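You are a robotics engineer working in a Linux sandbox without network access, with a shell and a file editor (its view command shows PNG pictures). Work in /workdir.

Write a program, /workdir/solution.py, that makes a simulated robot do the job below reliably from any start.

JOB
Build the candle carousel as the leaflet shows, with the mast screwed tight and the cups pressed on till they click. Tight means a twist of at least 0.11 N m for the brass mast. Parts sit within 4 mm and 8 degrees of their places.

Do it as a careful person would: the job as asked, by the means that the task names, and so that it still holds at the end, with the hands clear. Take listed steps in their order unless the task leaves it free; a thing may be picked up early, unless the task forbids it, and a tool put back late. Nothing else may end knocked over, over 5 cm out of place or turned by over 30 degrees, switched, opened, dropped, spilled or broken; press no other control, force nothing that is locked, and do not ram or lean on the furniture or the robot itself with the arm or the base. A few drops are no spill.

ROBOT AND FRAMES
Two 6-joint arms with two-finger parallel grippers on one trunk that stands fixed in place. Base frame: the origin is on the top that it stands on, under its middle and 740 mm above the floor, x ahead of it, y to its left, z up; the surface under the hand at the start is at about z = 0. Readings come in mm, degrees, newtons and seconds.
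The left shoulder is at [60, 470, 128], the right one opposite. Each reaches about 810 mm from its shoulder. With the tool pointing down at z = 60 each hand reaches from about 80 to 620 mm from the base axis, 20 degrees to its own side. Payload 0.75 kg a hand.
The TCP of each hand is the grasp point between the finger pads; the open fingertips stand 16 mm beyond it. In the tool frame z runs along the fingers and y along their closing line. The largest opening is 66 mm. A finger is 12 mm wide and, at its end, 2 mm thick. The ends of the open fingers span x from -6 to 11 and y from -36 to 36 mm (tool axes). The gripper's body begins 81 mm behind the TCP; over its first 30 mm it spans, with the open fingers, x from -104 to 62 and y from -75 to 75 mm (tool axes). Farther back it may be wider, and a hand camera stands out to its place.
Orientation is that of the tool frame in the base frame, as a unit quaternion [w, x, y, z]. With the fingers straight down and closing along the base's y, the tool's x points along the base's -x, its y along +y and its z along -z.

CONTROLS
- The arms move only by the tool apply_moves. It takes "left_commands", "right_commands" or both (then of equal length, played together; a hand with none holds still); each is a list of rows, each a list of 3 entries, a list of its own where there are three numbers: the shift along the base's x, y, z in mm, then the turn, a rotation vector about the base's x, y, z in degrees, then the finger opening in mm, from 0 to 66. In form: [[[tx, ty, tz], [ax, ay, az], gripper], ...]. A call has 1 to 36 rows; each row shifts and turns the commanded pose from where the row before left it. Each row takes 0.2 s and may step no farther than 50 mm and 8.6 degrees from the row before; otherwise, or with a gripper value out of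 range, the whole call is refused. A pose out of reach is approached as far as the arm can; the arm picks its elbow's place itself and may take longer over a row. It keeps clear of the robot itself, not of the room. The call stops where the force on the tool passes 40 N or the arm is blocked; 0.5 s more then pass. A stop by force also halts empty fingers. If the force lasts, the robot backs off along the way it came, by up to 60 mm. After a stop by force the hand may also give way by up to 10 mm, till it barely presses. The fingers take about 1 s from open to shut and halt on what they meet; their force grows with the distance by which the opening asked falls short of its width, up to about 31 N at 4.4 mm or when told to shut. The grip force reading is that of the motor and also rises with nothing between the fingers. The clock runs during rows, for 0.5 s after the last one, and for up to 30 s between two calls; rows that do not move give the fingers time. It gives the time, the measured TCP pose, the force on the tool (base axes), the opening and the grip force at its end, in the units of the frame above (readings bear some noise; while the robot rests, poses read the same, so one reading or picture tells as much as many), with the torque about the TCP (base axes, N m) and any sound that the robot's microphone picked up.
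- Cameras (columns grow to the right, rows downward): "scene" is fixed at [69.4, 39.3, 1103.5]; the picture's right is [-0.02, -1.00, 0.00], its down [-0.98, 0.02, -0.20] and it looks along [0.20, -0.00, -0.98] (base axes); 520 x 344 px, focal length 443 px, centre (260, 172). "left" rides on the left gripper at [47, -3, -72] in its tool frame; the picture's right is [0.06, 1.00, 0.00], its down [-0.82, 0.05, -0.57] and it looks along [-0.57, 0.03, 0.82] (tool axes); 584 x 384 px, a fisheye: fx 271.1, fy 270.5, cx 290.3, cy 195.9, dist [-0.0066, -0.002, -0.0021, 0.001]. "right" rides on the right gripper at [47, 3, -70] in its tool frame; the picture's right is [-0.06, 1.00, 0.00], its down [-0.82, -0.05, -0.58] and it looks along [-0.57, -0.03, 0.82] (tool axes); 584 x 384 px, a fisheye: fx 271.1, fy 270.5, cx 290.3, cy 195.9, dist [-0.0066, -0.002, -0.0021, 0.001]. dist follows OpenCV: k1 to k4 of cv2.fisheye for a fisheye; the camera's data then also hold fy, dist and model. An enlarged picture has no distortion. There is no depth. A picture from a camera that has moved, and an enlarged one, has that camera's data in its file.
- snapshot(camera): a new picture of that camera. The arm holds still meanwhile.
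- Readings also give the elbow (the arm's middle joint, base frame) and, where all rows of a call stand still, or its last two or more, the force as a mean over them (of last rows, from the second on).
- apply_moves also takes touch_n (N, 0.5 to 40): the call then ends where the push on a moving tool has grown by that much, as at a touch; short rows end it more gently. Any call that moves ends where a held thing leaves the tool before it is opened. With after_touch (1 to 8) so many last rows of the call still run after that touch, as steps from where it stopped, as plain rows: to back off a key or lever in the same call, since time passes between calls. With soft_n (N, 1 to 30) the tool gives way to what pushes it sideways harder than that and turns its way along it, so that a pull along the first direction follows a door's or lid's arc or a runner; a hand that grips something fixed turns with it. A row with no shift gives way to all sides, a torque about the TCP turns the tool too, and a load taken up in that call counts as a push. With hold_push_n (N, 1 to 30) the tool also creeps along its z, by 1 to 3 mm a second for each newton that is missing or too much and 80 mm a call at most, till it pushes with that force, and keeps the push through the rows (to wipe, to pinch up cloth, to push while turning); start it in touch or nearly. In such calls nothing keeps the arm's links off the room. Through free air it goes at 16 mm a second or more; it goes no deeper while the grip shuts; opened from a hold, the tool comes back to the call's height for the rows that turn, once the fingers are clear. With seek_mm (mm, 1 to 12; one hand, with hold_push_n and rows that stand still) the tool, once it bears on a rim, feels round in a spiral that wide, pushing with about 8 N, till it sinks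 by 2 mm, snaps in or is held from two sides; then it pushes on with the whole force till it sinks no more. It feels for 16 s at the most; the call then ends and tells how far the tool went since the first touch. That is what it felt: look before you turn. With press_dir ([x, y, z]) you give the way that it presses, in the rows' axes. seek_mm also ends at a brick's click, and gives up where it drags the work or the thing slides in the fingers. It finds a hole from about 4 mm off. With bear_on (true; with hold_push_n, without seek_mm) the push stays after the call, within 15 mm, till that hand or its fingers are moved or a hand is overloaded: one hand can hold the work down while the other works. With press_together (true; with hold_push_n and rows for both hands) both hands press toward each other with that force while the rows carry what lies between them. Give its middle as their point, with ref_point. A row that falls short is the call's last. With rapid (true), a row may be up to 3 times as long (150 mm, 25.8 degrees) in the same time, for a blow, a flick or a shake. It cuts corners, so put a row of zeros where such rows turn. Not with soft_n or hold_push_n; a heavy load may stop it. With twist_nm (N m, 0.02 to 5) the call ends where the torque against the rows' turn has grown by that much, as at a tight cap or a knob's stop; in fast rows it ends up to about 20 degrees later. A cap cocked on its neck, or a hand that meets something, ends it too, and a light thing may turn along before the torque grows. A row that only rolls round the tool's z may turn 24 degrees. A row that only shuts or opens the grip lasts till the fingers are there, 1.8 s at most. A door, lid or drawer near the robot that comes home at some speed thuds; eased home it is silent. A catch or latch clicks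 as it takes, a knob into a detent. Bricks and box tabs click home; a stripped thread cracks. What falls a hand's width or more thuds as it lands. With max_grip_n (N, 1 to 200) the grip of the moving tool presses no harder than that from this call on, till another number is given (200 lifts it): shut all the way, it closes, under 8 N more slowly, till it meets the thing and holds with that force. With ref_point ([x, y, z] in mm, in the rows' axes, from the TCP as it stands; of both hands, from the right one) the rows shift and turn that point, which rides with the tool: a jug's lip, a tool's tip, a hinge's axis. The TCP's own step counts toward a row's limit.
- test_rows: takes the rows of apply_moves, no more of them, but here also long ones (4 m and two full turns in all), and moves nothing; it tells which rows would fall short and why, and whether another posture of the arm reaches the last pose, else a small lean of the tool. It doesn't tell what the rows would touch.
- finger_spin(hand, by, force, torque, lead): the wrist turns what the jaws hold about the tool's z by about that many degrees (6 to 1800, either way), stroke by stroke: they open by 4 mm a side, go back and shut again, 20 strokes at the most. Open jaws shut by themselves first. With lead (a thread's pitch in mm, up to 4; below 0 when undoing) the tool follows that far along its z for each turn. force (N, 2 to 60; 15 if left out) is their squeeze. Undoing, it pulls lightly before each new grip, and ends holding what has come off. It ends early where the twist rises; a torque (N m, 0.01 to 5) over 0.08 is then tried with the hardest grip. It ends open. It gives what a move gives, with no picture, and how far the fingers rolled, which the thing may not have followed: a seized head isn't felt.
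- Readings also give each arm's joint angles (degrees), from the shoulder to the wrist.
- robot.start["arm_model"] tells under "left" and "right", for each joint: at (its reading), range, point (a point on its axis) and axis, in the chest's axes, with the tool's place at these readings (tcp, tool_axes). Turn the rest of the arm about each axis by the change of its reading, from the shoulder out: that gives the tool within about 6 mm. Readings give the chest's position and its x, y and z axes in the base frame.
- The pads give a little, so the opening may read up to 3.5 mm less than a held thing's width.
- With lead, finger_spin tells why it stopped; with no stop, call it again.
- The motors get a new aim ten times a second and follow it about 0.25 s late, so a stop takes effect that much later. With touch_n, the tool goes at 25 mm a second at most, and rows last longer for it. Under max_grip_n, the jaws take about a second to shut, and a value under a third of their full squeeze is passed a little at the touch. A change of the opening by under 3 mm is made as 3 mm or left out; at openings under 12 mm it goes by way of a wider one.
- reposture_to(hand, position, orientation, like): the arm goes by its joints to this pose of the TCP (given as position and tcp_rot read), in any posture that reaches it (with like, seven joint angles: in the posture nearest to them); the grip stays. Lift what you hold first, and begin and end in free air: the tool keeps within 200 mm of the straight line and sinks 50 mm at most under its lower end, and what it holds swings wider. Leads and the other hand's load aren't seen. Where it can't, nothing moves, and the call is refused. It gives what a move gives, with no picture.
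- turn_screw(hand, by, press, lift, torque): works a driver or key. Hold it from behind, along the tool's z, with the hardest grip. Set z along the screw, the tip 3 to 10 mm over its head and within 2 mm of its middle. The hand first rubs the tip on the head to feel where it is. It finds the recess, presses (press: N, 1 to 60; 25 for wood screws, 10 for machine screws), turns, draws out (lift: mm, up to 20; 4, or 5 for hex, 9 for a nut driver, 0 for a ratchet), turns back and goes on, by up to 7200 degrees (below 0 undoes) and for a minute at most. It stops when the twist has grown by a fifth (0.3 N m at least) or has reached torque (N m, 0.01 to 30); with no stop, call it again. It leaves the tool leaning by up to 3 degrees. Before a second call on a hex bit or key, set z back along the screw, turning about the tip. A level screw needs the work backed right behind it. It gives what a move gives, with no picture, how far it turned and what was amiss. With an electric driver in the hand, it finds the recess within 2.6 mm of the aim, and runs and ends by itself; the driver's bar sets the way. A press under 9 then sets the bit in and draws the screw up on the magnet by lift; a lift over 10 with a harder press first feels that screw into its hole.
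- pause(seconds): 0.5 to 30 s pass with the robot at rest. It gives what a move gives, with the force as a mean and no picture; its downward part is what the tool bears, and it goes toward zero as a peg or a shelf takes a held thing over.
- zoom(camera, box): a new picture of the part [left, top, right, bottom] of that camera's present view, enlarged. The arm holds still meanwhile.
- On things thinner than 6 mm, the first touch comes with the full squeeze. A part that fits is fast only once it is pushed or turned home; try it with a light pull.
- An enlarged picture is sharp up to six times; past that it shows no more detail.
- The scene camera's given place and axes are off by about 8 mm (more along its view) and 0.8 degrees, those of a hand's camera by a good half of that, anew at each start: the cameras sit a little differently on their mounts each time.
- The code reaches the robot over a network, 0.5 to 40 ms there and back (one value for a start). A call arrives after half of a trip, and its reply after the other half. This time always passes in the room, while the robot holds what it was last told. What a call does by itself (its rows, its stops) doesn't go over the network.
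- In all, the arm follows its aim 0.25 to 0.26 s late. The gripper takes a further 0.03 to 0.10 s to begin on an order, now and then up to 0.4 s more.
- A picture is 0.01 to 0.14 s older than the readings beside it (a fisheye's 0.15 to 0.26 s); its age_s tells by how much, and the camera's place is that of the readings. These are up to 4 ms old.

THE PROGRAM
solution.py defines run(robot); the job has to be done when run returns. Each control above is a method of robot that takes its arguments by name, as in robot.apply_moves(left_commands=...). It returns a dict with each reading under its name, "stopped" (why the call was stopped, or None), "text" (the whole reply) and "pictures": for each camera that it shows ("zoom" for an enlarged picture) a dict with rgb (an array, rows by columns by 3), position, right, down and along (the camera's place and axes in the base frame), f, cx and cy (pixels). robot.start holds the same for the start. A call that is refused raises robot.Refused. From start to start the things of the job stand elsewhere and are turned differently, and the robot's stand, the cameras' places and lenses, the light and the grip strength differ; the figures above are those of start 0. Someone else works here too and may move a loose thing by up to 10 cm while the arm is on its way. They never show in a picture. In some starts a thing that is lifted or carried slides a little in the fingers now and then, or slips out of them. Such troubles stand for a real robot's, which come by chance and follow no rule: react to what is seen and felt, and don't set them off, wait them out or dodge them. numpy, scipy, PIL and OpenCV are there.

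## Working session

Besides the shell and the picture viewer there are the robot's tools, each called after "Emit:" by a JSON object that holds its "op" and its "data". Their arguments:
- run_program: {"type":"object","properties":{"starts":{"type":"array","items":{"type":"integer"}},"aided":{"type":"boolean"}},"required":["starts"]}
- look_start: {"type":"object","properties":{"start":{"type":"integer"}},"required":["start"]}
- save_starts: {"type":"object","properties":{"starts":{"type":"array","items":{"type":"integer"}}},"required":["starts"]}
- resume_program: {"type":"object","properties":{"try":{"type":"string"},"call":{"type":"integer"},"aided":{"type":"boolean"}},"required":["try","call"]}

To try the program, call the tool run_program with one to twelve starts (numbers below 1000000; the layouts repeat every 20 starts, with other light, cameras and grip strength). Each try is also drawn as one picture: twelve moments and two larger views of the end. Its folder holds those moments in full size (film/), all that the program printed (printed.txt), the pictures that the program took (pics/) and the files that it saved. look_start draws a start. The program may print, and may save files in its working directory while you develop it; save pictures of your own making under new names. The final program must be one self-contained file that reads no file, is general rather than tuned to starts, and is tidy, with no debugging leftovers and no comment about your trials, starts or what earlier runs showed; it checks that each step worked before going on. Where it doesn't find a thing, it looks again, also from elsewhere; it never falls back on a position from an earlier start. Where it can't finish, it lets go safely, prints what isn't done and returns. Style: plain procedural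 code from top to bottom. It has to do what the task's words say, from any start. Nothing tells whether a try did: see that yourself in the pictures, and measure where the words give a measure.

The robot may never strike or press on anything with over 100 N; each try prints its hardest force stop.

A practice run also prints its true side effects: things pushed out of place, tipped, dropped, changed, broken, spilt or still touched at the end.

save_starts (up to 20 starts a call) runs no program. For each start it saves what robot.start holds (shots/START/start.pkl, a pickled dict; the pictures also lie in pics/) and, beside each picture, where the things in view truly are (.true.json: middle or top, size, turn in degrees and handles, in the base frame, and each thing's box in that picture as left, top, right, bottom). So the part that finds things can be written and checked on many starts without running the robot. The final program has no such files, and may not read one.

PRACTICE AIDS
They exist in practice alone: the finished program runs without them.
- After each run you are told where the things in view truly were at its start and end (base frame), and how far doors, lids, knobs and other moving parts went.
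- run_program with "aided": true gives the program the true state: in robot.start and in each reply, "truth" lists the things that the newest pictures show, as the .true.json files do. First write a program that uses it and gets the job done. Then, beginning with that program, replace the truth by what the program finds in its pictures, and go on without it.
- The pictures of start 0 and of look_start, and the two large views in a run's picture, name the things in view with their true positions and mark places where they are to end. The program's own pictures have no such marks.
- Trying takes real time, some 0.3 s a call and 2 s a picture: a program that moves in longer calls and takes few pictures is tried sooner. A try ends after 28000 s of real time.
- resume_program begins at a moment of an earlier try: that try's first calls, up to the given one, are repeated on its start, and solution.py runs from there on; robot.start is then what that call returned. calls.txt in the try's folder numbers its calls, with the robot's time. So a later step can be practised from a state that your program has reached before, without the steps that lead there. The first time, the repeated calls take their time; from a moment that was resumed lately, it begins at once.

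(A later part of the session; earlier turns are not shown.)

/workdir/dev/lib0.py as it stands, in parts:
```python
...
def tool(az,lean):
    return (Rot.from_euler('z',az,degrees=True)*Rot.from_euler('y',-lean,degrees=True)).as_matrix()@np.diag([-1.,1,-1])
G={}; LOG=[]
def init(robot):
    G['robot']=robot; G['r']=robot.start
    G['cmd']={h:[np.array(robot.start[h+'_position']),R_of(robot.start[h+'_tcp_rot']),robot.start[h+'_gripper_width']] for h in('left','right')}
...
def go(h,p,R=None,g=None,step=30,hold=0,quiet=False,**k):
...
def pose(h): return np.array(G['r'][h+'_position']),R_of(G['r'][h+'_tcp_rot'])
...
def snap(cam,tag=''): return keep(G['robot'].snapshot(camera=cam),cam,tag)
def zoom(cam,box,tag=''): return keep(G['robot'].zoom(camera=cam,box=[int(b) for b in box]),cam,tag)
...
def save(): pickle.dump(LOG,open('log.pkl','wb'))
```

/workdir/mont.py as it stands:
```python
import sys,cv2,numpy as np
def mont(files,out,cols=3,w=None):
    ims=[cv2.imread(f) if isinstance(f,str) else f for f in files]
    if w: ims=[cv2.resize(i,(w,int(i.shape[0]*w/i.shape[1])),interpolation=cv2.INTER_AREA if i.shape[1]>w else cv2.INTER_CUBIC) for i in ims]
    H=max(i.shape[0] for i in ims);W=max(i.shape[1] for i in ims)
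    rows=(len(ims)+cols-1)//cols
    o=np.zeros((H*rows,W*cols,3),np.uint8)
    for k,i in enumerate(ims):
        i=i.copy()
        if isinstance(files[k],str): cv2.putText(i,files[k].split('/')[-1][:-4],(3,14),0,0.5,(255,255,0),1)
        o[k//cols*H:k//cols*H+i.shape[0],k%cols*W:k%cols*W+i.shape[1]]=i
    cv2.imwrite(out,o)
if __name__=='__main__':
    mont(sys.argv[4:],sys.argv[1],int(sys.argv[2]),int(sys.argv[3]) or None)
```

```bash
cd /workdir; ls runs/006_start8; cat > dev/ld.py <<'E'
import pickle,glob,sys,cv2,numpy as np
sys.path.insert(0,'/workdir')
from mont import mont
np.set_printoptions(suppress=True,precision=2,linewidth=200)
def load(n):
    d=glob.glob(f'/workdir/runs/{n:03d}_*')[0]
    f=glob.glob(d+'/**/log.pkl',recursive=True)[0]
    return pickle.load(open(f,'rb'))
def bgr(e): return np.ascontiguousarray(e['pic']['rgb'][:,:,::-1])
E
cd dev; python3 - <<'E'
from ld import *
L=load(6)
print([(i,e['tag']) for i,e in enumerate(L)])
mont([bgr(e) for e in L if e['tag']=='grip'],'../view/a.png',4)
mont([bgr(e) for e in L[17:]],'../view/b.png',4,440)
E
```

```text
calls.txt
film
film.png
log.pkl
pics
printed.txt
solution.py
[(0, 'fing'), (1, 'fing'), (2, 'fing'), (3, 'fing'), (4, 'fing'), (5, 'fing'), (6, 'fing'), (7, 'fing'), (8, ''), (9, 'grip'), (10, 'grip'), (11, 'grip'), (12, 'grip'), (13, 'grip'), (14, 'grip'), (15, 'grip'), (16, 'grip'), (17, 'cup'), (18, 'cup'), (19, 'cup'), (20, 'cup'), (21, 'candle'), (22, 'candle'), (23, 'peg'), (24, 'peg'), (25, 'stud'), (26, 'stud'), (27, 'masttop'), (28, 'masttop'), (29, 'mast'), (30, 'mast'), (31, 'star'), (32, 'star')]
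```

View /workdir/view/a.png

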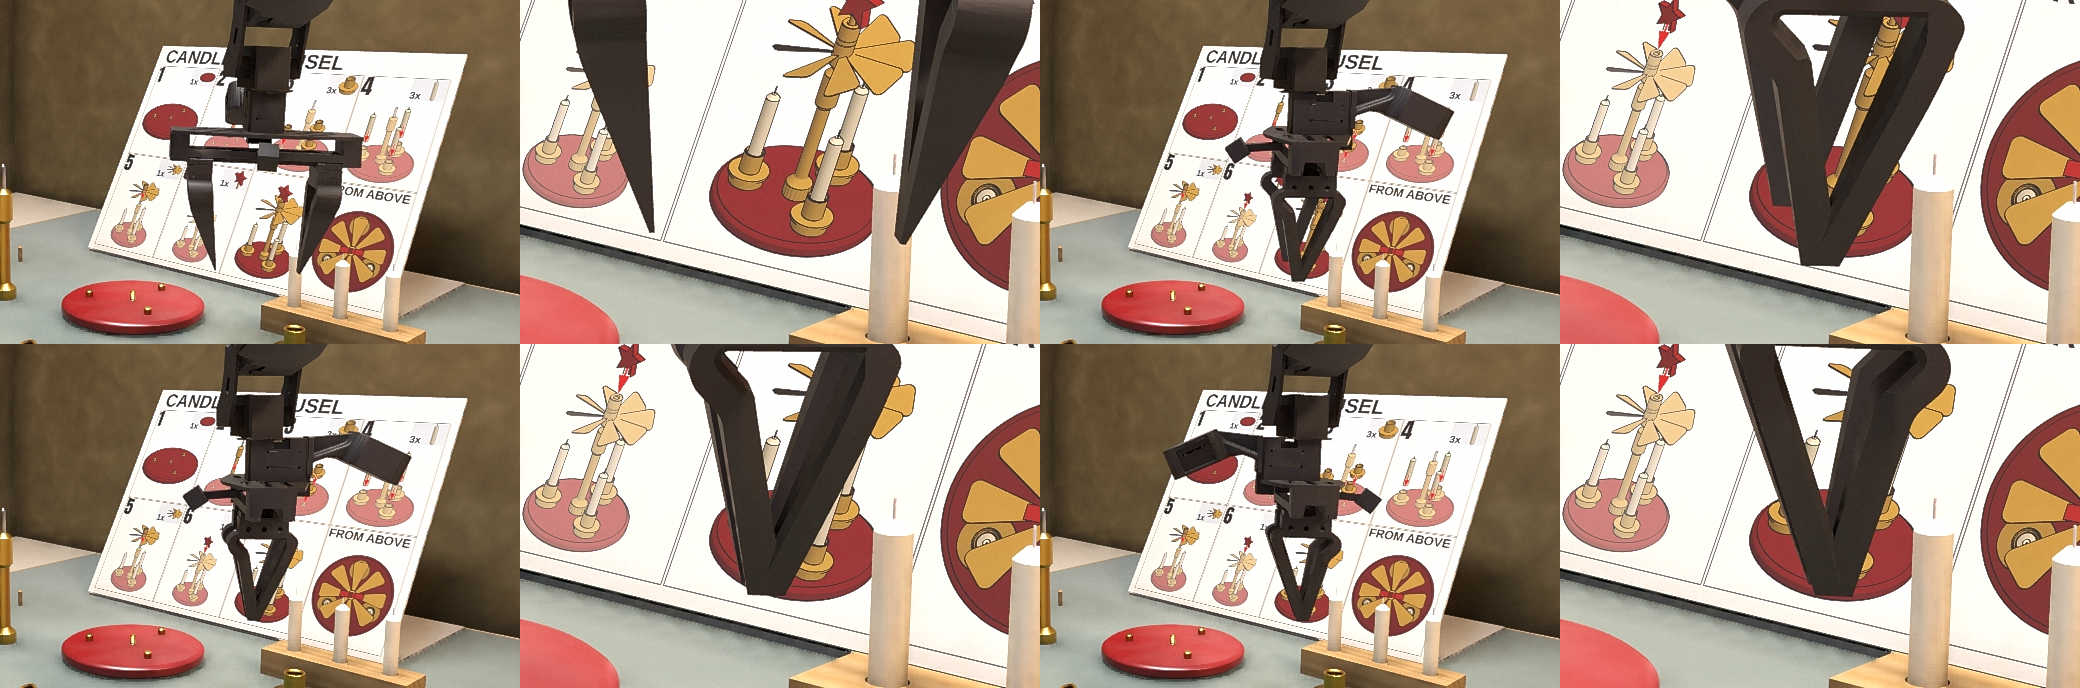

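View /workdir/view/b.png

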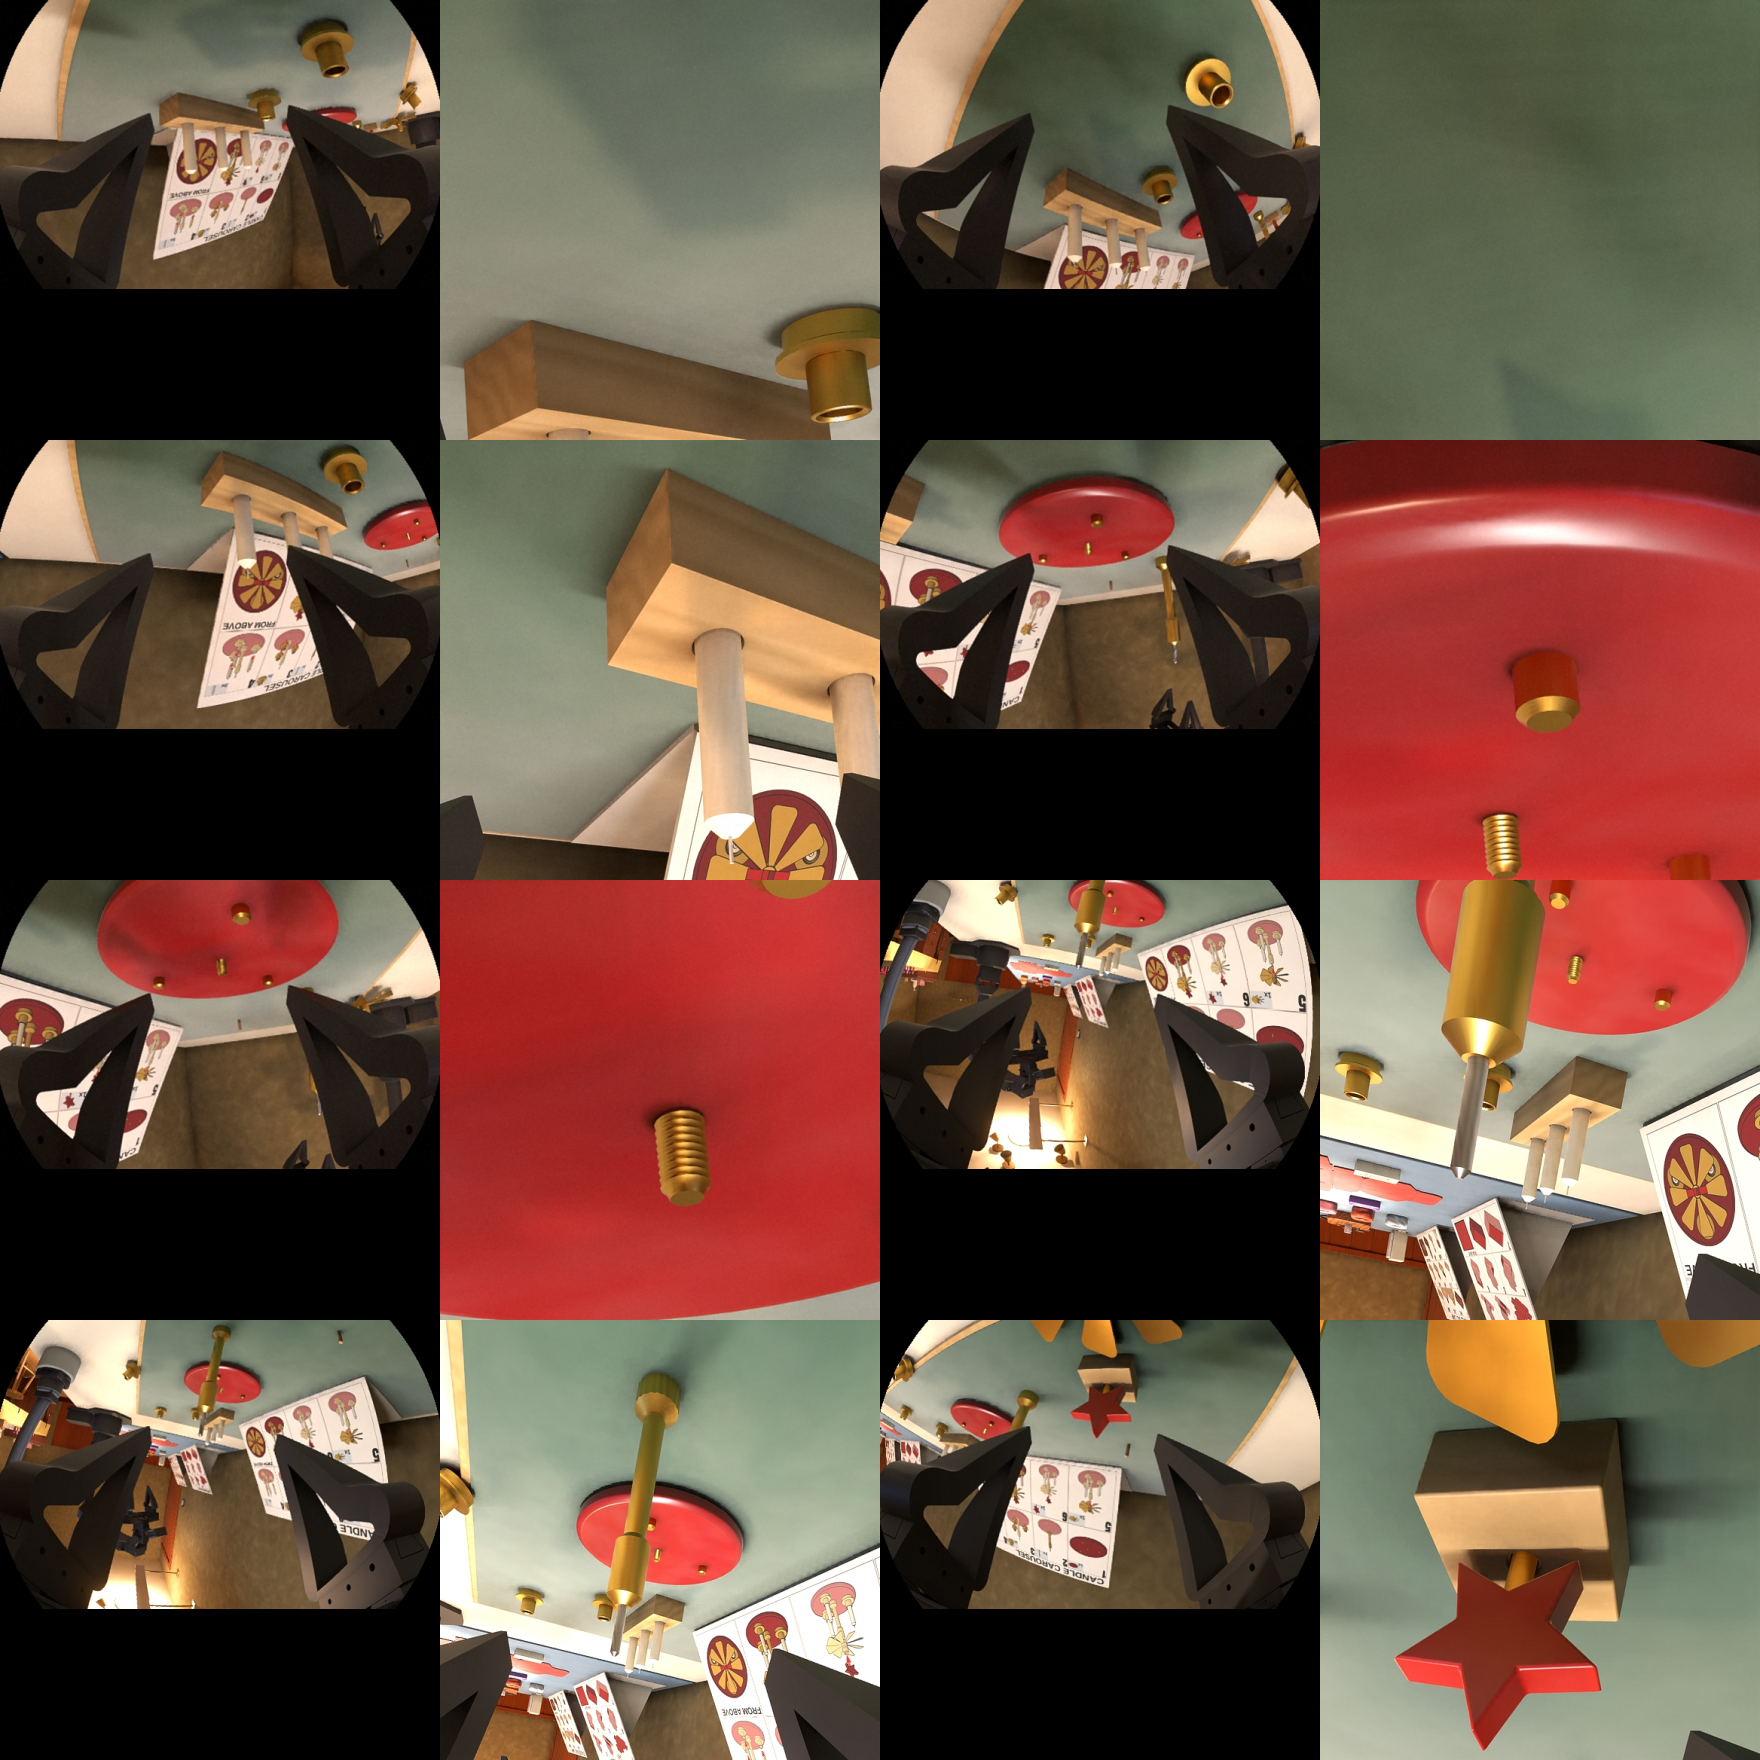

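```bash
cd /workdir/dev; cat > vis0.py <<'E'
import numpy as np, cv2
from scipy.spatial.transform import Rotation as Rot
from scipy.ndimage import gaussian_filter1d, maximum_filter1d
def unit(v):
    v=np.asarray(v,float); return v/(np.linalg.norm(v,axis=-1,keepdims=True)+1e-12)
def camera(p):
    return dict(img=p['rgb'].astype(np.float32),eye=np.array(p['position'],float),R=Rot.from_matrix(np.stack([p['right'],p['down'],p['along']],1)).as_matrix(),f=p['f'],fy=p.get('fy',p['f']),cx=p['cx'],cy=p['cy'],dist=p['dist'] if p.get('model')=='fisheye' else None)
def project(c,X):
    x,y,z=np.moveaxis((np.asarray(X,float)-c['eye'])@c['R'],-1,0)
    if c['dist'] is None: s=1/np.maximum(z,1e-3)
    else:
        r=np.hypot(x,y)+1e-9; t=np.arctan2(r,z); s=t*np.polyval([*c['dist'][::-1],1],t*t)/r
    return np.stack([c['cx']+c['f']*s*x-0.5,c['cy']+c['fy']*s*y-0.5],-1)
def rays(c,uv):
    uv=np.asarray(uv,float); x=(uv[...,0]+0.5-c['cx'])/c['f']; y=(uv[...,1]+0.5-c['cy'])/c['fy']
    if c['dist'] is None: d=np.stack([x,y,np.ones_like(x)],-1)
    else:
        r=np.hypot(x,y)+1e-9; t=r
        for _ in range(4): t=r/np.polyval([*c['dist'][::-1],1],t*t)
        d=np.stack([np.sin(t)*x/r,np.sin(t)*y/r,np.cos(t)],-1)
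    return unit(d)@c['R'].T
def hidden(prof,P,eye):
    """points P (own frame) hidden from eye by the turned solid"""
    r0,z0,r1,z1=prof[:-1,0],prof[:-1,1],prof[1:,0],prof[1:,1]
    z1=np.where(abs(z1-z0)<1e-3,z0+1e-3,z1)
    k=(r1-r0)/(z1-z0); D=eye-P
    px,py,pz=P.T[:,:,None]; dx,dy,dz=D.T[:,:,None]
    m=r0+k*(pz-z0); n=k*dz
    a=dx*dx+dy*dy-n*n; b=px*dx+py*dy-m*n; c=px*px+py*py-m*m
    disc=b*b-a*c; s=np.sqrt(np.maximum(disc,0)); out=np.zeros(len(P),bool)
    for sg in(-1,1):
        t=(-b+sg*s)/(a+1e-12); u=(pz+t*dz-z0)/(z1-z0)
        out|=((disc>0)&(t>0)&(t<1)&(u>=0)&(u<=1)).any(1)
    return out
def lathe(prof,eye,step):
    """points, tangents, outward normals, weight and (vertex index, share, azimuth)"""
    d=unit(np.diff(prof[:,:2],axis=0)); nrm=np.stack([d[:,1],-d[:,0]],1)
    rho,phi=np.hypot(eye[0],eye[1]),np.arctan2(eye[1],eye[0]); rows=[]
    for i in range(len(d)):
        if abs(nrm[i,0])>0.05:
            n=int(np.linalg.norm(prof[i+1,:2]-prof[i,:2])/step+0.5)
            for u in (np.arange(n)+.5)/max(n,1):
                r,z=prof[i,:2]*(1-u)+prof[i+1,:2]*u
                c=(nrm[i,0]*r+nrm[i,1]*(z-eye[2]))/(nrm[i,0]*rho+1e-9)
                if abs(c)<0.97 and nrm[i,0]>0:
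                    for sg in(-1,1): rows.append((r,z,phi+sg*np.arccos(c),*nrm[i],0,*d[i],1,i,u))
        if i and prof[i,0]>0.3:
            r,z,w=prof[i]; n=max(8,int(2*np.pi*r/step)); a=np.arange(n)*2*np.pi/n
            f=[nr*(rho*np.cos(a-phi)-r)+nz*(eye[2]-z)>0 for nr,nz in nrm[i-1:i+1]]
            m=unit(nrm[i-1]+nrm[i])
            for ak,f0,f1 in zip(a,*f):
                wk=1 if f0!=f1 else w*(f0 and f1)
                if wk: rows.append((r,z,ak,*m,1,0,0,wk,i,0))
    r,z,a,nr,nz,ta,tr,tz,w,i,u=np.array(rows).T
    er=np.stack([np.cos(a),np.sin(a),0*a],1); ea=np.stack([-np.sin(a),np.cos(a),0*a],1); ez=np.array([0,0,1.])
    P=r[:,None]*er+z[:,None]*ez; N=nr[:,None]*er+nz[:,None]*ez; T=ta[:,None]*ea+tr[:,None]*er+tz[:,None]*ez
    ok=~hidden(prof,P+0.03*N,eye)
    return P[ok],T[ok],N[ok],w[ok],np.stack([i,u,a],1)[ok]
def scan(c,uv,t,reach,sigma=1.0):
    n=np.stack([-t[:,1],t[:,0]],1); s=np.arange(-reach-3,reach+3.01,0.5)
    acc=0
    for k in(-1.5,0,1.5):
        q=(uv[:,None]+s[None,:,None]*n[:,None]+k*t[:,None]).astype(np.float32)
        acc=acc+cv2.remap(c['img'],q[...,0],q[...,1],cv2.INTER_LINEAR,borderMode=cv2.BORDER_REPLICATE)/3
    g=gaussian_filter1d(acc,sigma*2,axis=1,order=1)*2
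    e=np.sqrt((g*g).sum(2))/(gaussian_filter1d(acc.mean(2),4,axis=1)+40)
    return n,s,e
def pick(s,e,at,sig):
    pk=(e==maximum_filter1d(e,3,axis=1)); pk[:,:3]=pk[:,-3:]=False
    sc=pk*np.minimum(e,0.15)*np.exp(-0.5*((s[None]-at[:,None])/sig)**2)
    j=np.clip(sc.argmax(1),1,len(s)-2); i=np.arange(len(e)); a,b,c=e[i,j-1],e[i,j],e[i,j+1]
    off=s[j]+0.5*np.clip(0.5*(a-c)/np.minimum(a-2*b+c,-1e-9),-1,1)
    return off,np.where(sc[i,j]>0,b,0)
E
cat > dims.py <<'E'
from ld import *
from vis0 import *
from scipy.optimize import least_squares
def place(x):
    return Rot.from_rotvec(np.radians(x[3:6])).as_matrix(),x[:3]
def points(prof,idx):
    i=idx[:,0].astype(int);u=idx[:,1:2];a=idx[:,2]
    rz=prof[i,:2]*(1-u)+prof[np.minimum(i+1,len(prof)-1),:2]*u
    return np.stack([rz[:,0]*np.cos(a),rz[:,0]*np.sin(a),rz[:,1]],1)
def calib(views,shape,par,free,poses,sched=(12,8,5,3,2,2,1.5),step=1.0,mask=None,show=None,flip=True):
    """views: cams; shape(par)->list of (profile,offset,step); poses: per-view 6-vector"""
    par=dict(par); poses=[np.array(p,float) for p in poses]
    for it,sig in enumerate(sched):
        obs=[]
        for vi,(c,x) in enumerate(zip(views,poses)):
            R,o=place(x); eye=(c['eye']-o)@R; sol=shape(par); ob=[]
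            for k,(prof,off,st) in enumerate(sol):
                P,T,N,w,idx=lathe(prof,eye-off,st*step); P=P+off; ok=np.ones(len(P),bool)
                for k2,(p2,o2,_) in enumerate(sol):
                    if k2!=k: ok&=~hidden(p2,P+0.03*N-o2,eye-o2)
                uv=project(c,P@R.T+o); t=unit(project(c,(P+0.1*T)@R.T+o)-uv); H,W=c['img'].shape[:2]
                ok&=(uv[:,0]>4)&(uv[:,1]>4)&(uv[:,0]<W-5)&(uv[:,1]<H-5)
                if mask and mask[vi] is not None: ok&=mask[vi](P,uv)
                if not ok.any(): continue
                uv,t,w,idx=uv[ok],t[ok],w[ok],idx[ok]
                n,s,e=scan(c,uv,t,3*sig); off_,st_=pick(s,e,0*w,sig)
                ob.append((k,idx,uv+off_[:,None]*n,n,np.sqrt(w*np.minimum(st_/0.06,1))))
            obs.append(ob)
        fr=free if it>=2 else []
        def res(v):
            p=dict(par); p.update(zip(fr,v[:len(fr)])); sol=shape(p); out=[]
            for vi,(c,ob) in enumerate(zip(views,obs)):
                x=v[len(fr)+6*vi:len(fr)+6*vi+6]; R,o=place(x)
                for k,idx,q,n,w in ob: out.append(w*((project(c,(points(sol[k][0],idx)+sol[k][1])@R.T+o)-q)*n).sum(1))
                out.append((x-poses[vi])*0.05)
            out.append((v[:len(fr)]-[par[f] for f in fr])*0.5)
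            return np.concatenate(out)
        s=least_squares(res,np.concatenate([[par[f] for f in fr],*poses]),loss='cauchy',f_scale=max(sig/3,0.4),max_nfev=12)
        par.update(zip(fr,s.x)); poses=list(s.x[len(fr):].reshape(-1,6))
    print({k:round(float(v),2) for k,v in par.items()},'med',np.median(abs(s.fun)).round(3))
    ims=[]
    for c,x,ob in zip(views,poses,obs):
        R,o=place(x); im=cv2.resize(np.ascontiguousarray(c['img'][:,:,::-1]).astype(np.uint8),None,fx=2,fy=2,interpolation=cv2.INTER_CUBIC); sol=shape(par)
        for k,idx,q,n,w in ob:
            uv=project(c,(points(sol[k][0],idx)+sol[k][1])@R.T+o); r=abs(((uv-q)*n).sum(1))
            for u,rr,ww in zip(uv,r,w): cv2.circle(im,tuple(np.round((u*2+.5)*8).astype(int)),8,(0,255,0) if rr<0.7 and ww>0.3 else (255,255,0),-1,cv2.LINE_AA,3)
        ims.append(im)
    return par,poses,ims
def shift(c,x,X,uv):
    """move pose x so that own point X lands on pixel uv"""
    x=np.array(x,float);R,o=place(x);W=R@np.array(X,float)+o
    x[:3]+=c['eye']+rays(c,uv)*np.linalg.norm(W-c['eye'])-W; return x
def fromfile(f):
    import json
    p=json.load(open(f+'.json')); p['rgb']=cv2.imread(f+'.png')[:,:,::-1]; return camera(p)
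def base(p):
    peg=np.array([(0,p['h'],0),(p['pr'],p['h'],0),(p['pr'],p['h']+p['ph']-p['pc'],.5),(p['pr']-p['pc2'],p['h']+p['ph'],.5),(0,p['h']+p['ph'],0)])
    stud=np.array([(0,p['h'],0),(p['sr'],p['h'],0),(p['sr'],p['sh']-p['sc'],0),(p['sr']-p['sc2'],p['sh'],.5),(0,p['sh'],0)])
    disc=np.array([(0,0,0),(75-p['b0'],0,0),(75,p['b1'],0),(75,p['h1'],0),(p['r2'],p['h2'],0),(p['r3'],p['h'],0),(0,p['h'],0)])
    return [(disc,np.zeros(3),3),(stud,np.zeros(3),.5)]+[(peg,p['R']*np.array([np.cos(a),np.sin(a),0]),.5) for a in np.radians([0,120,240])]
E
cd /workdir; cat dev/lib0.py > solution.py; cat >> solution.py <<'E'
def aim(h,target,az,lean,dist,up=20):
    R=tool(az,lean); a=R@np.array([-np.sin(np.radians(35-up)),0,np.cos(np.radians(35-up))])
    return np.array(target)-a*dist-R@np.array([47,0,-71]),R
def shot(h,X,half,tag):
    p=snap(h,tag); c=project(p,X); c=np.clip(c,[half,half],[584-half,384-half])
    zoom(h,[c[0]-half,c[1]-half,c[0]+half,c[1]+half],tag)
def run(robot):
    init(robot)
    rng=np.random.default_rng(1)
    B=np.array([t['centre'] for t in robot.start['truth'] if t['name']=='red iron base'][0])
    go('left',[330,330,300],tool(-30,0))
    go('right',[280,-200,260],tool(50,0))
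    for h,az0 in (('right',58),('left',-55)):
        for g in (66,40,20,0):
            go(h,G['cmd'][h][0],g=g,hold=5); snap(h,'fing'); zoom(h,[190,60,400,270],'fing')
        go(h,G['cmd'][h][0],g=66,hold=3)
        for i in range(22):
            az=az0+rng.uniform(-55,45)*np.sign(az0); lean=rng.uniform(0,45); d=rng.uniform(170,300)
            if h=='left': d=rng.uniform(260,330); lean=rng.uniform(-5,25)
            if i>=16: az=az0; lean=15; d=220 if h=='right' else 290
            p,R=aim(h,B,az,lean,d)
            if i>=16:
                go(h,p+[[20,0,0],[-20,0,0],[0,20,0],[0,-20,0],[0,0,20],[0,0,-20]][i-16],R)
            p[2]=max(p[2],130 if h=='right' else 205)
            r=go(h,p,R,hold=3)
            if r['stopped']: G['cmd'][h][:2]=pose(h)
            shot(h,B,int(271*np.arctan(85/d))+20,'base')
        go(h,[280,-300,280] if h=='right' else [330,330,300],tool(az0*0.6,0))
    save()
E
```

```text
(no output)
```

Emit:
{"op": "run_program", "data": {"starts": [12,17], "aided": true}}

```text
start 12: the program ran to its end; ended at 133 s after 174 calls; force stops 0; side effects: none; picture: runs/007_start12/film.png
truly, at the start (base frame, mm): chime candle middle [375.0, -140.0, 53.0], turned -90.0 degrees; chime candle middle [375.0, -190.0, 53.0], turned -90.0 degrees; chime candle middle [375.0, -240.0, 53.0], turned -90.0 degrees; brass fan wheel middle [355.0, 245.0, 29.0], turned -90.0 degrees; red star middle [215.0, 250.0, 43.0], turned -90.0 degrees; brass mast middle [245.0, 145.0, 84.0], turned -90.0 degrees; brass candle cup middle [300.0, -194.0, 24.0], turned 49.0 degrees; brass candle cup middle [160.0, -222.0, 24.0], turned -33.0 degrees; brass candle cup middle [185.0, -45.0, 24.0], turned 60.0 degrees; red iron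 base middle [305.0, 10.0, 21.0], turned -90.0 degrees; green work board middle [395.0, 10.0, 18.0], turned -90.0 degrees; leaflet middle [549.0, 10.0, 142.0], turned -90.0 degrees
truly, at the end (base frame, mm): chime candle middle [375.0, -140.0, 53.0], turned -90.0 degrees; chime candle middle [375.0, -190.0, 53.0], turned -90.0 degrees; chime candle middle [375.0, -240.0, 53.0], turned -90.0 degrees; brass fan wheel middle [355.0, 245.0, 29.0], turned -90.0 degrees; red star middle [215.0, 250.0, 43.0], turned -90.0 degrees; brass mast middle [245.0, 145.0, 84.0], turned -90.0 degrees; brass candle cup middle [300.0, -194.0, 24.0], turned 49.0 degrees; brass candle cup middle [160.0, -222.0, 24.0], turned -33.0 degrees; brass candle cup middle [185.0, -45.0, 24.0], turned 60.0 degrees; red iron base middle [305.0, 10.0, 21.0], turned -90.0 degrees; green work board middle [395.0, 10.0, 18.0], turned -90.0 degrees; leaflet middle [549.0, 10.0, 142.0], turned -90.0 degrees
[6.3, -9.0, 3.1] g 66.1 stop None
left [256.3  25.7 213.8] err [-15.8   5.1  13.6] [-3.3 -1.3 11.9] F [-3.8, 10.9, -5.4] g 66.1 stop None
left [216.4  26.6 234.3] err [-12.9  -1.    5.7] [-3.6 -1.6 11.5] F [1.8, -6.7, 0.8] g 66.1 stop None
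left [263.9  48.5 251.7] err [-13.1   5.4  12.4] [-2.9  0.2 12.6] F [-3.9, 8.7, -5.9] g 66.1 stop None
left [285.2  37.6 216.2] err [-14.    7.9  13.7] [-2.3  0.4 12.4] F [-5.0, 8.7, -3.1] g 66.1 stop None
left [276.8  13.6 248.9] err [-13.5   4.1  13.6] [-1.  -2.5 12.4] F [-6.1, 15.2, -8.4] g 66.1 stop None
left [246.5  55.1 220.7] err [-13.    0.5   7.1] [-3.5  0.9 12.4] F [3.7, -10.9, 4.3] g 66.1 stop None
left [299.7  60.1 227.3] err [-14.5   6.6  11.9] [-2.4  2.9 12.6] F [-5.9, 9.8, -5.8] g 66.1 stop None
left [264.4  17.9 219.8] err [-14.9   5.6  13.6] [-2.1 -2.2 12.4] F [-3.9, 12.3, -6.4] g 66.1 stop None
left [249.2  98.1 232.9] err [-14.6   2.    9.8] [-3.7  3.6 11.7] F [3.9, -8.7, 4.2] g 66.1 stop None
left [295.3  26.7 236.1] err [-16.2   3.6  14.5] [-2.3 -0.2 12.7] F [-7.2, 14.9, -8.6] g 66.1 stop None
left [241.7  82.4 214.8] err [-15.    3.6  10.3] [-4.1  2.8 11.1] F [2.8, -8.9, 3.5] g 66.1 stop None
left [278.4  76.5 215.7] err [-15.2   8.1  14.4] [-4.4  2.6 12. ] F [-4.2, 6.4, -4.1] g 66.1 stop None
left [258.4  76.5 215.7] err [-14.2   3.7   9.6] [-3.7  3.  11.7] F [4.2, -7.9, 1.7] g 66.1 stop None
left [238.4  76.5 215.7] err [-15.    2.4   9.6] [-3.6  3.1 11.6] F [4.5, -9.7, 3.2] g 66.1 stop None
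left [258.4  76.5 215.7] err [-16.1   5.8  14. ] [-4.2  2.7 11.8] F [-3.4, 6.6, -4.0] g 66.1 stop None
left [258.4  96.5 215.7] err [-15.1   2.3  10.2] [-3.6  2.8 11.9] F [4.8, -9.0, 3.0] g 66.1 stop None
left [258.4  76.5 215.7] err [-16.    5.3  13.7] [-4.2  2.9 11.6] F [-3.7, 7.9, -4.9] g 66.1 stop None
left [258.4  56.5 215.7] err [-16.6   6.   14.1] [-4.2  2.9 11.6] F [-2.8, 7.7, -4.1] g 66.1 stop None
left [258.4  76.5 215.7] err [-14.1   2.8   9.2] [-3.6  2.9 11.8] F [4.5, -8.9, 3.3] g 66.1 stop None
left [258.4  76.5 235.7] err [-15.3   5.    3.1] [-3.1  3.1 11.8] F [0.4, -0.8, -4.9] g 66.1 stop None
left [258.4  76.5 215.7] err [-14.3   3.5   9.7] [-3.7  3.  11.7] F [4.1, -8.0, 4.0] g 66.1 stop None
left [258.4  76.5 195.7] err [-15.    4.3  11.5] [-3.7  2.9 11.6] F [4.5, -8.0, 3.1] g 66.1 stop None
left [258.4  76.5 215.7] err [-15.5   5.1   4.4] [-3.1  3.  11.7] F [-0.6, -0.5, -4.0] g 66.1 stop None
left [330. 330. 300.] err [-14.3   2.2  10.5] [-1.9 -0.3 12.6] F [-0.7, -0.1, -4.6] g 66.1 stop None

start 17: the program ran to its end; ended at 130 s after 174 calls; force stops 0; side effects: none; picture: runs/007_start17/film.png
truly, at the start (base frame, mm): chime candle middle [375.0, -140.0, 53.0], turned -90.0 degrees; chime candle middle [375.0, -190.0, 53.0], turned -90.0 degrees; chime candle middle [375.0, -240.0, 53.0], turned -90.0 degrees; brass fan wheel middle [363.0, 343.0, 29.0], turned 30.0 degrees; red star middle [215.0, 250.0, 43.0], turned -90.0 degrees; brass mast middle [245.0, 145.0, 84.0], turned -90.0 degrees; brass candle cup middle [356.0, 142.0, 24.0], turned 60.0 degrees; brass candle cup middle [300.0, -222.0, 24.0], turned -43.0 degrees; brass candle cup middle [274.0, -290.0, 24.0], turned -156.0 degrees; red iron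 base middle [305.0, 10.0, 21.0], turned -90.0 degrees; green work board middle [395.0, 10.0, 18.0], turned -90.0 degrees; leaflet middle [549.0, 10.0, 142.0], turned -90.0 degrees
truly, at the end (base frame, mm): chime candle middle [375.0, -140.0, 53.0], turned -90.0 degrees; chime candle middle [375.0, -190.0, 53.0], turned -90.0 degrees; chime candle middle [375.0, -240.0, 53.0], turned -90.0 degrees; brass fan wheel middle [363.0, 343.0, 29.0], turned 30.0 degrees; brass mast middle [245.0, 145.0, 84.0], turned -90.0 degrees; brass candle cup middle [356.0, 142.0, 24.0], turned 60.0 degrees; brass candle cup middle [300.0, -222.0, 24.0], turned -43.0 degrees; brass candle cup middle [274.0, -290.0, 24.0], turned -156.0 degrees; red iron base middle [305.0, 10.0, 21.0], turned -90.0 degrees; green work board middle [395.0, 10.0, 18.0], turned -90.0 degrees; leaflet middle [549.0, 10.0, 142.0], turned -90.0 degrees
9 stop None
left [294.7  89.1 207.9] err [-6.6  1.1  0.3] [-0.5  3.7  6.3] F [6.0, -8.9, 3.2] g 65.9 stop None
left [256.3  25.7 213.8] err [-8.1  4.   5.6] [-1.5 -0.7  6.1] F [-3.2, 10.4, -5.0] g 65.9 stop None
left [216.4  26.6 234.3] err [-8.2 -1.8 -0.5] [-1.7 -0.8  5.9] F [3.3, -12.2, 2.9] g 65.9 stop None
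left [263.9  48.5 251.7] err [-8.   3.6  6.6] [-1.4  0.1  6.6] F [-4.8, 10.3, -6.8] g 65.9 stop None
left [285.2  37.6 216.2] err [-8.9  4.4  7. ] [-1.   0.6  6.9] F [-4.9, 10.4, -2.9] g 65.9 stop None
left [276.8  13.6 248.9] err [-7.1  3.   6.6] [-0.3 -1.2  6.7] F [-6.3, 14.5, -8.5] g 65.9 stop None
left [246.5  55.1 220.7] err [-6.7  1.9 -0.4] [-1.1  0.8  6.7] F [4.4, -9.7, 3.6] g 65.9 stop None
left [299.7  60.1 227.3] err [-8.3  3.7  6.3] [-0.9  2.4  6.8] F [-6.3, 9.1, -6.7] g 65.9 stop None
left [264.4  17.9 219.8] err [-7.2  4.5  4.4] [-0.9 -0.6  6.6] F [-3.2, 8.7, -5.6] g 65.9 stop None
left [249.2  98.1 232.9] err [-7.2  0.9  2.1] [-1.5  2.4  6.3] F [3.3, -9.5, 4.2] g 65.9 stop None
left [295.3  26.7 236.1] err [-8.5  3.5  7.8] [-0.7  0.5  6.7] F [-7.8, 13.7, -8.8] g 65.9 stop None
left [241.7  82.4 214.8] err [-7.1  1.8  2.3] [-2.   2.1  5.8] F [3.3, -8.9, 3.2] g 65.9 stop None
left [278.4  76.5 215.7] err [-8.7  4.5  5.5] [-2.   1.7  6.6] F [-4.1, 6.5, -4.4] g 65.9 stop None
left [258.4  76.5 215.7] err [-7.4  0.4  2.4] [-1.6  2.1  6.4] F [4.5, -8.9, 3.3] g 65.9 stop None
left [238.4  76.5 215.7] err [-6.8  0.7  2.7] [-1.5  2.1  6.3] F [3.2, -8.7, 3.5] g 65.9 stop None
left [258.4  76.5 215.7] err [-9.8  6.3  5. ] [-1.8  2.   6.5] F [-4.2, 7.7, -3.8] g 65.9 stop None
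left [258.4  96.5 215.7] err [-7.4 -0.   2.7] [-1.5  2.   6.5] F [4.2, -8.1, 3.1] g 65.9 stop None
left [258.4  76.5 215.7] err [-8.1  5.1  6.4] [-2.1  1.9  6.5] F [-2.2, 8.3, -4.7] g 65.9 stop None
left [258.4  56.5 215.7] err [-9.  6.  6.] [-2.   2.   6.4] F [-2.7, 8.0, -4.4] g 65.9 stop None
left [258.4  76.5 215.7] err [-8.1  1.6  2.3] [-1.5  2.1  6.6] F [4.8, -9.3, 2.6] g 65.9 stop None
left [258.4  76.5 235.7] err [-8.3  3.  -1.6] [-1.1  2.3  6.5] F [-0.8, 1.1, -5.1] g 65.9 stop None
left [258.4  76.5 215.7] err [-8.3  1.3  4.5] [-1.7  2.   6.2] F [1.8, -5.6, 1.6] g 65.9 stop None
left [258.4  76.5 195.7] err [-8.5  1.3  7.5] [-1.9  1.9  6.1] F [2.4, -5.5, 3.3] g 65.9 stop None
left [258.4  76.5 215.7] err [-9.3  3.5 -1.5] [-1.1  2.2  6.3] F [-1.3, 0.4, -4.4] g 65.9 stop None
left [330. 330. 300.] err [-5.7  0.5  3.9] [-0.9  0.9  6.8] F [0.4, 0.2, -4.9] g 65.9 stop None
```

```bash
cd /workdir; grep -n -B2 -A1 stopped runs/007_start12/printed.txt runs/007_start17/printed.txt | cut -c1-220; cd dev; sed -i 's/def load(n):/def load(n,s="*"):/; s#{n:03d}_\*#{n:03d}_start{s}#' ld.py; python3 - <<'E'
from ld import *
for s in (12,17):
    L=load(7,s)
    for i in (60,62): print(L[i]['tag'],L[i]['read']['left_joint angles'])
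E
```

```text
base [64.5, 39.4, 0.0, 20.8, 0.9, 120.1, 43.1]
base [63.2, 44.9, 0.0, 13.2, 1.6, 124.1, 29.4]
base [64.3, 36.1, 0.0, 27.7, 0.7, 116.3, 43.0]
base [62.4, 43.8, 0.0, 17.1, 1.8, 122.2, 22.0]
```

```bash
cd /workdir; cut -c1-130 runs/007_start12/printed.txt | sed -n '8,52p'
```

```text
right [260.  -52.4 130. ] err [-0.4  1.6  4.5] [0.4 0.1 0.2] F [-1.2, 1.0, 2.9] g 66.1 stop None
right [311.3 -36.  160.3] err [-4.8 -0.5 -2.3] [-0.3  1.5  0.1] F [-5.5, -8.6, -2.4] g 66.1 stop None
right [300.1 -55.8 170. ] err [-0.8  1.  -9.5] [-0.9  1.6  0.3] F [5.7, 9.1, 0.8] g 66.1 stop None
right [203.3  -0.3 146. ] err [-2.  -3.  -1.7] [-0.4 -0.   0.7] F [-0.6, -9.3, -0.6] g 66.1 stop None
right [238.6 -38.2 130. ] err [-2.6  0.2 -6.3] [-0.9 -0.2  0.2] F [1.1, 9.6, -1.6] g 66.1 stop None
right [288.   -9.1 162.9] err [-0.6 -1.8 -0.6] [-0.2  0.3 -0.1] F [-5.6, -10.7, -2.8] g 66.1 stop None
right [249.8 -13.8 199.9] err [ -0.4   1.2 -11.6] [-1.2  0.4  0.3] F [1.4, 5.7, -1.4] g 66.1 stop None
right [212.2 -45.9 210.7] err [-0.9  3.5 -9.6] [-0.9  0.4  0.2] F [2.5, 9.6, 2.0] g 66.1 stop None
right [320.9 -88.4 148.6] err [-3.4 -2.9 -0.7] [-0.1  1.2  0.5] F [-5.5, -4.9, -0.9] g 66.1 stop None
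right [256.5 -18.8 230.6] err [-0.6 -1.7 -1.3] [-0.1  0.1 -0. ] F [-4.1, -10.3, -4.3] g 66.1 stop None
right [285.6 -17.3 190.2] err [0.1 0.4 3.8] [ 0.6  0.1 -0. ] F [0.5, 2.4, 2.9] g 66.1 stop None
right [ 285.3 -109.6  192.8] err [ 3.1 -1.1 -3.1] [-0.6  1.5  0.4] F [5.8, 7.2, 2.1] g 66.1 stop None
right [233.3   1.2 154. ] err [-0.9 -3.7 -0.8] [-0.1 -0.2  0.2] F [-1.7, -8.6, -2.3] g 66.1 stop None
right [187.4  -9.1 184. ] err [-2.3  3.2 -8.2] [-1.  -0.   0.7] F [0.7, 10.0, 0.9] g 66.1 stop None
right [274.8 -47.6 210.4] err [-1.  -1.7  0.5] [-0.1  0.7 -0. ] F [-2.3, -3.8, 0.4] g 66.1 stop None
right [249.7 -65.9 185.1] err [ 1.2  0.  -5.2] [-0.8  0.7  0.2] F [4.2, 9.2, 1.6] g 66.1 stop None
right [300.5 -29.2 155.1] err [-2.8 -1.8 -2.3] [0.1 0.5 0.1] F [-4.5, -7.1, -3.4] g 66.1 stop None
right [280.5 -29.2 155.1] err [-1.7  1.  -9.9] [-0.9  1.1  0.3] F [5.0, 10.4, 1.5] g 66.1 stop None
right [260.5 -29.2 155.1] err [ 0.8  0.8 -8.8] [-0.9  1.1  0.3] F [4.9, 10.2, 1.8] g 66.1 stop None
right [280.5 -29.2 155.1] err [-1.5 -2.7 -0.6] [-0.1  0.4 -0.1] F [-4.0, -7.8, -2.6] g 66.1 stop None
right [280.5  -9.2 155.1] err [-0.9 -4.2 -0.4] [0.  0.6 0.1] F [-3.3, -8.7, -2.8] g 66.1 stop None
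right [280.5 -29.2 155.1] err [-0.4 -2.  -8.2] [-1.1  0.9  0.1] F [5.0, 10.5, 1.2] g 66.1 stop None
right [280.5 -49.2 155.1] err [ 0.1 -2.9 -6.2] [-0.9  0.7  0.1] F [5.1, 9.9, 0.7] g 66.1 stop None
right [280.5 -29.2 155.1] err [-0.9 -5.7 -1.3] [0.  0.6 0.1] F [-3.7, -7.7, -2.7] g 66.1 stop None
right [280.5 -29.2 175.1] err [-0.3 -4.3 -4.2] [-0.3  0.7  0. ] F [-1.6, -7.0, -3.1] g 66.1 stop None
right [280.5 -29.2 155.1] err [-0.8 -3.5  1.5] [ 0.3  0.3 -0. ] F [0.4, 1.0, 3.3] g 66.1 stop None
right [280.5 -29.2 135.1] err [-1.1 -4.2  3.2] [0.5 0.3 0.1] F [0.2, 0.7, 4.3] g 66.1 stop None
right [280.5 -29.2 155.1] err [-2.2 -6.4 -8.2] [-0.8  0.9  0. ] F [-0.7, -1.8, -4.0] g 66.1 stop None
right [ 280. -300.  280.] err [1.1 1.  1.1] [ 0.2  0.4 -0.1] F [2.4, 1.8, -1.2] g 66.1 stop None
left [330. 330. 300.] err [-0.4 -1.9  5.6] [-0.7  0.9  0.2] F [0.0, -0.9, -0.1] g 66.1 stop None
left [330. 330. 300.] err [-0.2 -1.6  5.5] [-0.7  0.9 -0. ] F [2.7, -0.3, 2.1] g 40.0 stop None
left [330. 330. 300.] err [-0.6 -2.   5.5] [-0.8  0.9 -0.1] F [1.7, -1.4, 0.9] g 20.0 stop None
left [330. 330. 300.] err [-0.4 -1.7  5.5] [-0.7  0.9 -0.1] F [2.6, -2.3, 2.2] g 0.0 stop None
left [330. 330. 300.] err [-0.5 -1.7  5.4] [-0.7  0.9 -0. ] F [3.7, -1.7, 2.2] g 66.1 stop None
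left [271.8  23.1 266.6] err [-0.4 -1.6  4.6] [-0.3  0.3 -0.3] F [-5.5, 10.5, -6.3] g 66.1 stop None
left [295.3  20.8 242.7] err [-13.3   0.1  15.4] [-1.2 -1.3 13.7] F [-1.9, 3.4, -0.3] g 66.1 stop None
left [267.8  99.  243.8] err [-13.1  -2.1  11. ] [-2.4  4.  12.8] F [4.1, -8.6, 4.3] g 66.1 stop None
left [284.6  19.3 258.9] err [-14.1   1.7  16.8] [-1.6 -2.4 12.5] F [-1.3, 4.5, -0.9] g 66.1 stop None
left [294.7  89.1 207.9] err [-13.    2.2   9.1] [-1.6  5.2 11.9] F [6.3, -9.0, 3.1] g 66.1 stop None
left [256.3  25.7 213.8] err [-15.8   5.1  13.6] [-3.3 -1.3 11.9] F [-3.8, 10.9, -5.4] g 66.1 stop None
left [216.4  26.6 234.3] err [-12.9  -1.    5.7] [-3.6 -1.6 11.5] F [1.8, -6.7, 0.8] g 66.1 stop None
left [263.9  48.5 251.7] err [-13.1   5.4  12.4] [-2.9  0.2 12.6] F [-3.9, 8.7, -5.9] g 66.1 stop None
left [285.2  37.6 216.2] err [-14.    7.9  13.7] [-2.3  0.4 12.4] F [-5.0, 8.7, -3.1] g 66.1 stop None
left [276.8  13.6 248.9] err [-13.5   4.1  13.6] [-1.  -2.5 12.4] F [-6.1, 15.2, -8.4] g 66.1 stop None
left [246.5  55.1 220.7] err [-13.    0.5   7.1] [-3.5  0.9 12.4] F [3.7, -10.9, 4.3] g 66.1 stop None
```

```bash
cd /workdir/dev; cat > cal_base.py <<'E'
from dims import *
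def redinit(c,B):
    im=cv2.GaussianBlur(c['img'],(0,0),2); m=((im[...,0]>1.5*im[...,1])&(im[...,0]>1.4*im[...,2])&(im[...,1]<1.35*im[...,2]+5)&(im[...,0]>45)).astype(np.uint8)
    m=cv2.morphologyEx(m,cv2.MORPH_OPEN,np.ones((9,9)))
    n,lab,st,ce=cv2.connectedComponentsWithStats(m); k=1+st[1:,4].argmax()
    ct=cv2.convexHull(cv2.findNonZero((lab==k).astype(np.uint8)))[:,0]
    d=rays(c,ct); P=c['eye']+d*((17-c['eye'][2])/d[:,2:3])
    (x,y),r=cv2.minEnclosingCircle(P[:,:2].astype(np.float32))
    p=c['eye']+(np.array([x,y,17])-c['eye'])*75/r
    return np.array([p[0],p[1],p[2]-8,0,0,0])
par=dict(h=12,pr=4,ph=7,pc=1.2,pc2=1.2,sr=3,sh=24,sc=1.2,sc2=1.2,b0=1,b1=1,h1=8,r2=73.5,h2=10.5,r3=70,R=47)
if __name__=='__main__':
    L=load(7,12); V=[camera(e['pic']) for e in L if e['tag']=='base' and 'dist' not in e['pic']][:22:2]
    X=[redinit(c,None) for c in V]
    p,X,ims=calib(V,base,par,[],X,sched=(15,12,8,5))
    print(np.array(X))
    p,X,ims=calib(V,base,par,['h','pr','ph','pc','pc2','sr','h1','r2','h2','r3','R'],X,sched=(5,4,4,3,2,2,1.5,1.5))
    print(np.array(X))
    mont(ims[:6],'../view/a.png',3,660)
E
time python3 cal_base.py
```

```text
{'h': 12.0, 'pr': 4.0, 'ph': 7.0, 'pc': 1.2, 'pc2': 1.2, 'sr': 3.0, 'sh': 24.0, 'sc': 1.2, 'sc2': 1.2, 'b0': 1.0, 'b1': 1.0, 'h1': 8.0, 'r2': 73.5, 'h2': 10.5, 'r3': 70.0, 'R': 47.0} med 0.496
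[[302.58   3.12  10.07  -0.54  -0.09  -0.43]
 [310.99  -5.27   8.82  -2.39  -0.69  -1.67]
 [305.62   4.95  15.41   0.02  -0.97  -0.98]
 [310.34  -2.36  16.62  -1.01  -2.24  -2.44]
 [304.94  -4.96   2.6   -3.02   0.49  -0.55]
 [312.15  -5.55  14.89  -1.55  -2.42  -2.77]
 [307.53   4.09  19.03  -0.15  -2.02  -2.01]
 [314.02  -6.8   12.14  -1.46  -1.71  -2.58]
 [309.73  -3.27  13.02  -1.63  -1.32  -2.02]
 [309.53  -3.33  12.9   -1.64  -1.34  -2.02]
 [309.58  -3.58  12.46  -1.59  -1.33  -2.08]]
{'h': 13.26, 'pr': 3.93, 'ph': 7.7, 'pc': 1.71, 'pc2': 1.07, 'sr': 3.05, 'sh': 24.0, 'sc': 1.2, 'sc2': 1.2, 'b0': 1.0, 'b1': 1.0, 'h1': 10.83, 'r2': 71.74, 'h2': 13.34, 'r3': 70.0, 'R': 47.29} med 0.188
[[302.95   3.54   7.95  -0.59  -0.11  -0.5 ]
 [311.01  -4.93   6.52  -2.54  -0.66  -1.55]
 [305.99   5.11  13.4    0.03  -1.07  -1.06]
 [310.43  -2.32  14.73  -1.41  -1.7   -2.48]
 [304.79  -4.56   0.4   -2.85   0.55  -0.48]
 [312.26  -5.58  12.84  -2.38  -1.72  -2.66]
 [308.2    4.14  16.79  -0.17  -1.97  -2.03]
 [314.04  -6.69  10.15  -2.11  -1.3   -2.35]
 [309.84  -3.08  10.97  -1.98  -1.14  -1.86]
 [309.66  -3.13  10.82  -1.95  -1.15  -1.85]
 [309.71  -3.38  10.38  -1.95  -1.08  -1.9 ]]
real	0m25.699s
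user	0m38.536s
sys	0m0.380s
```

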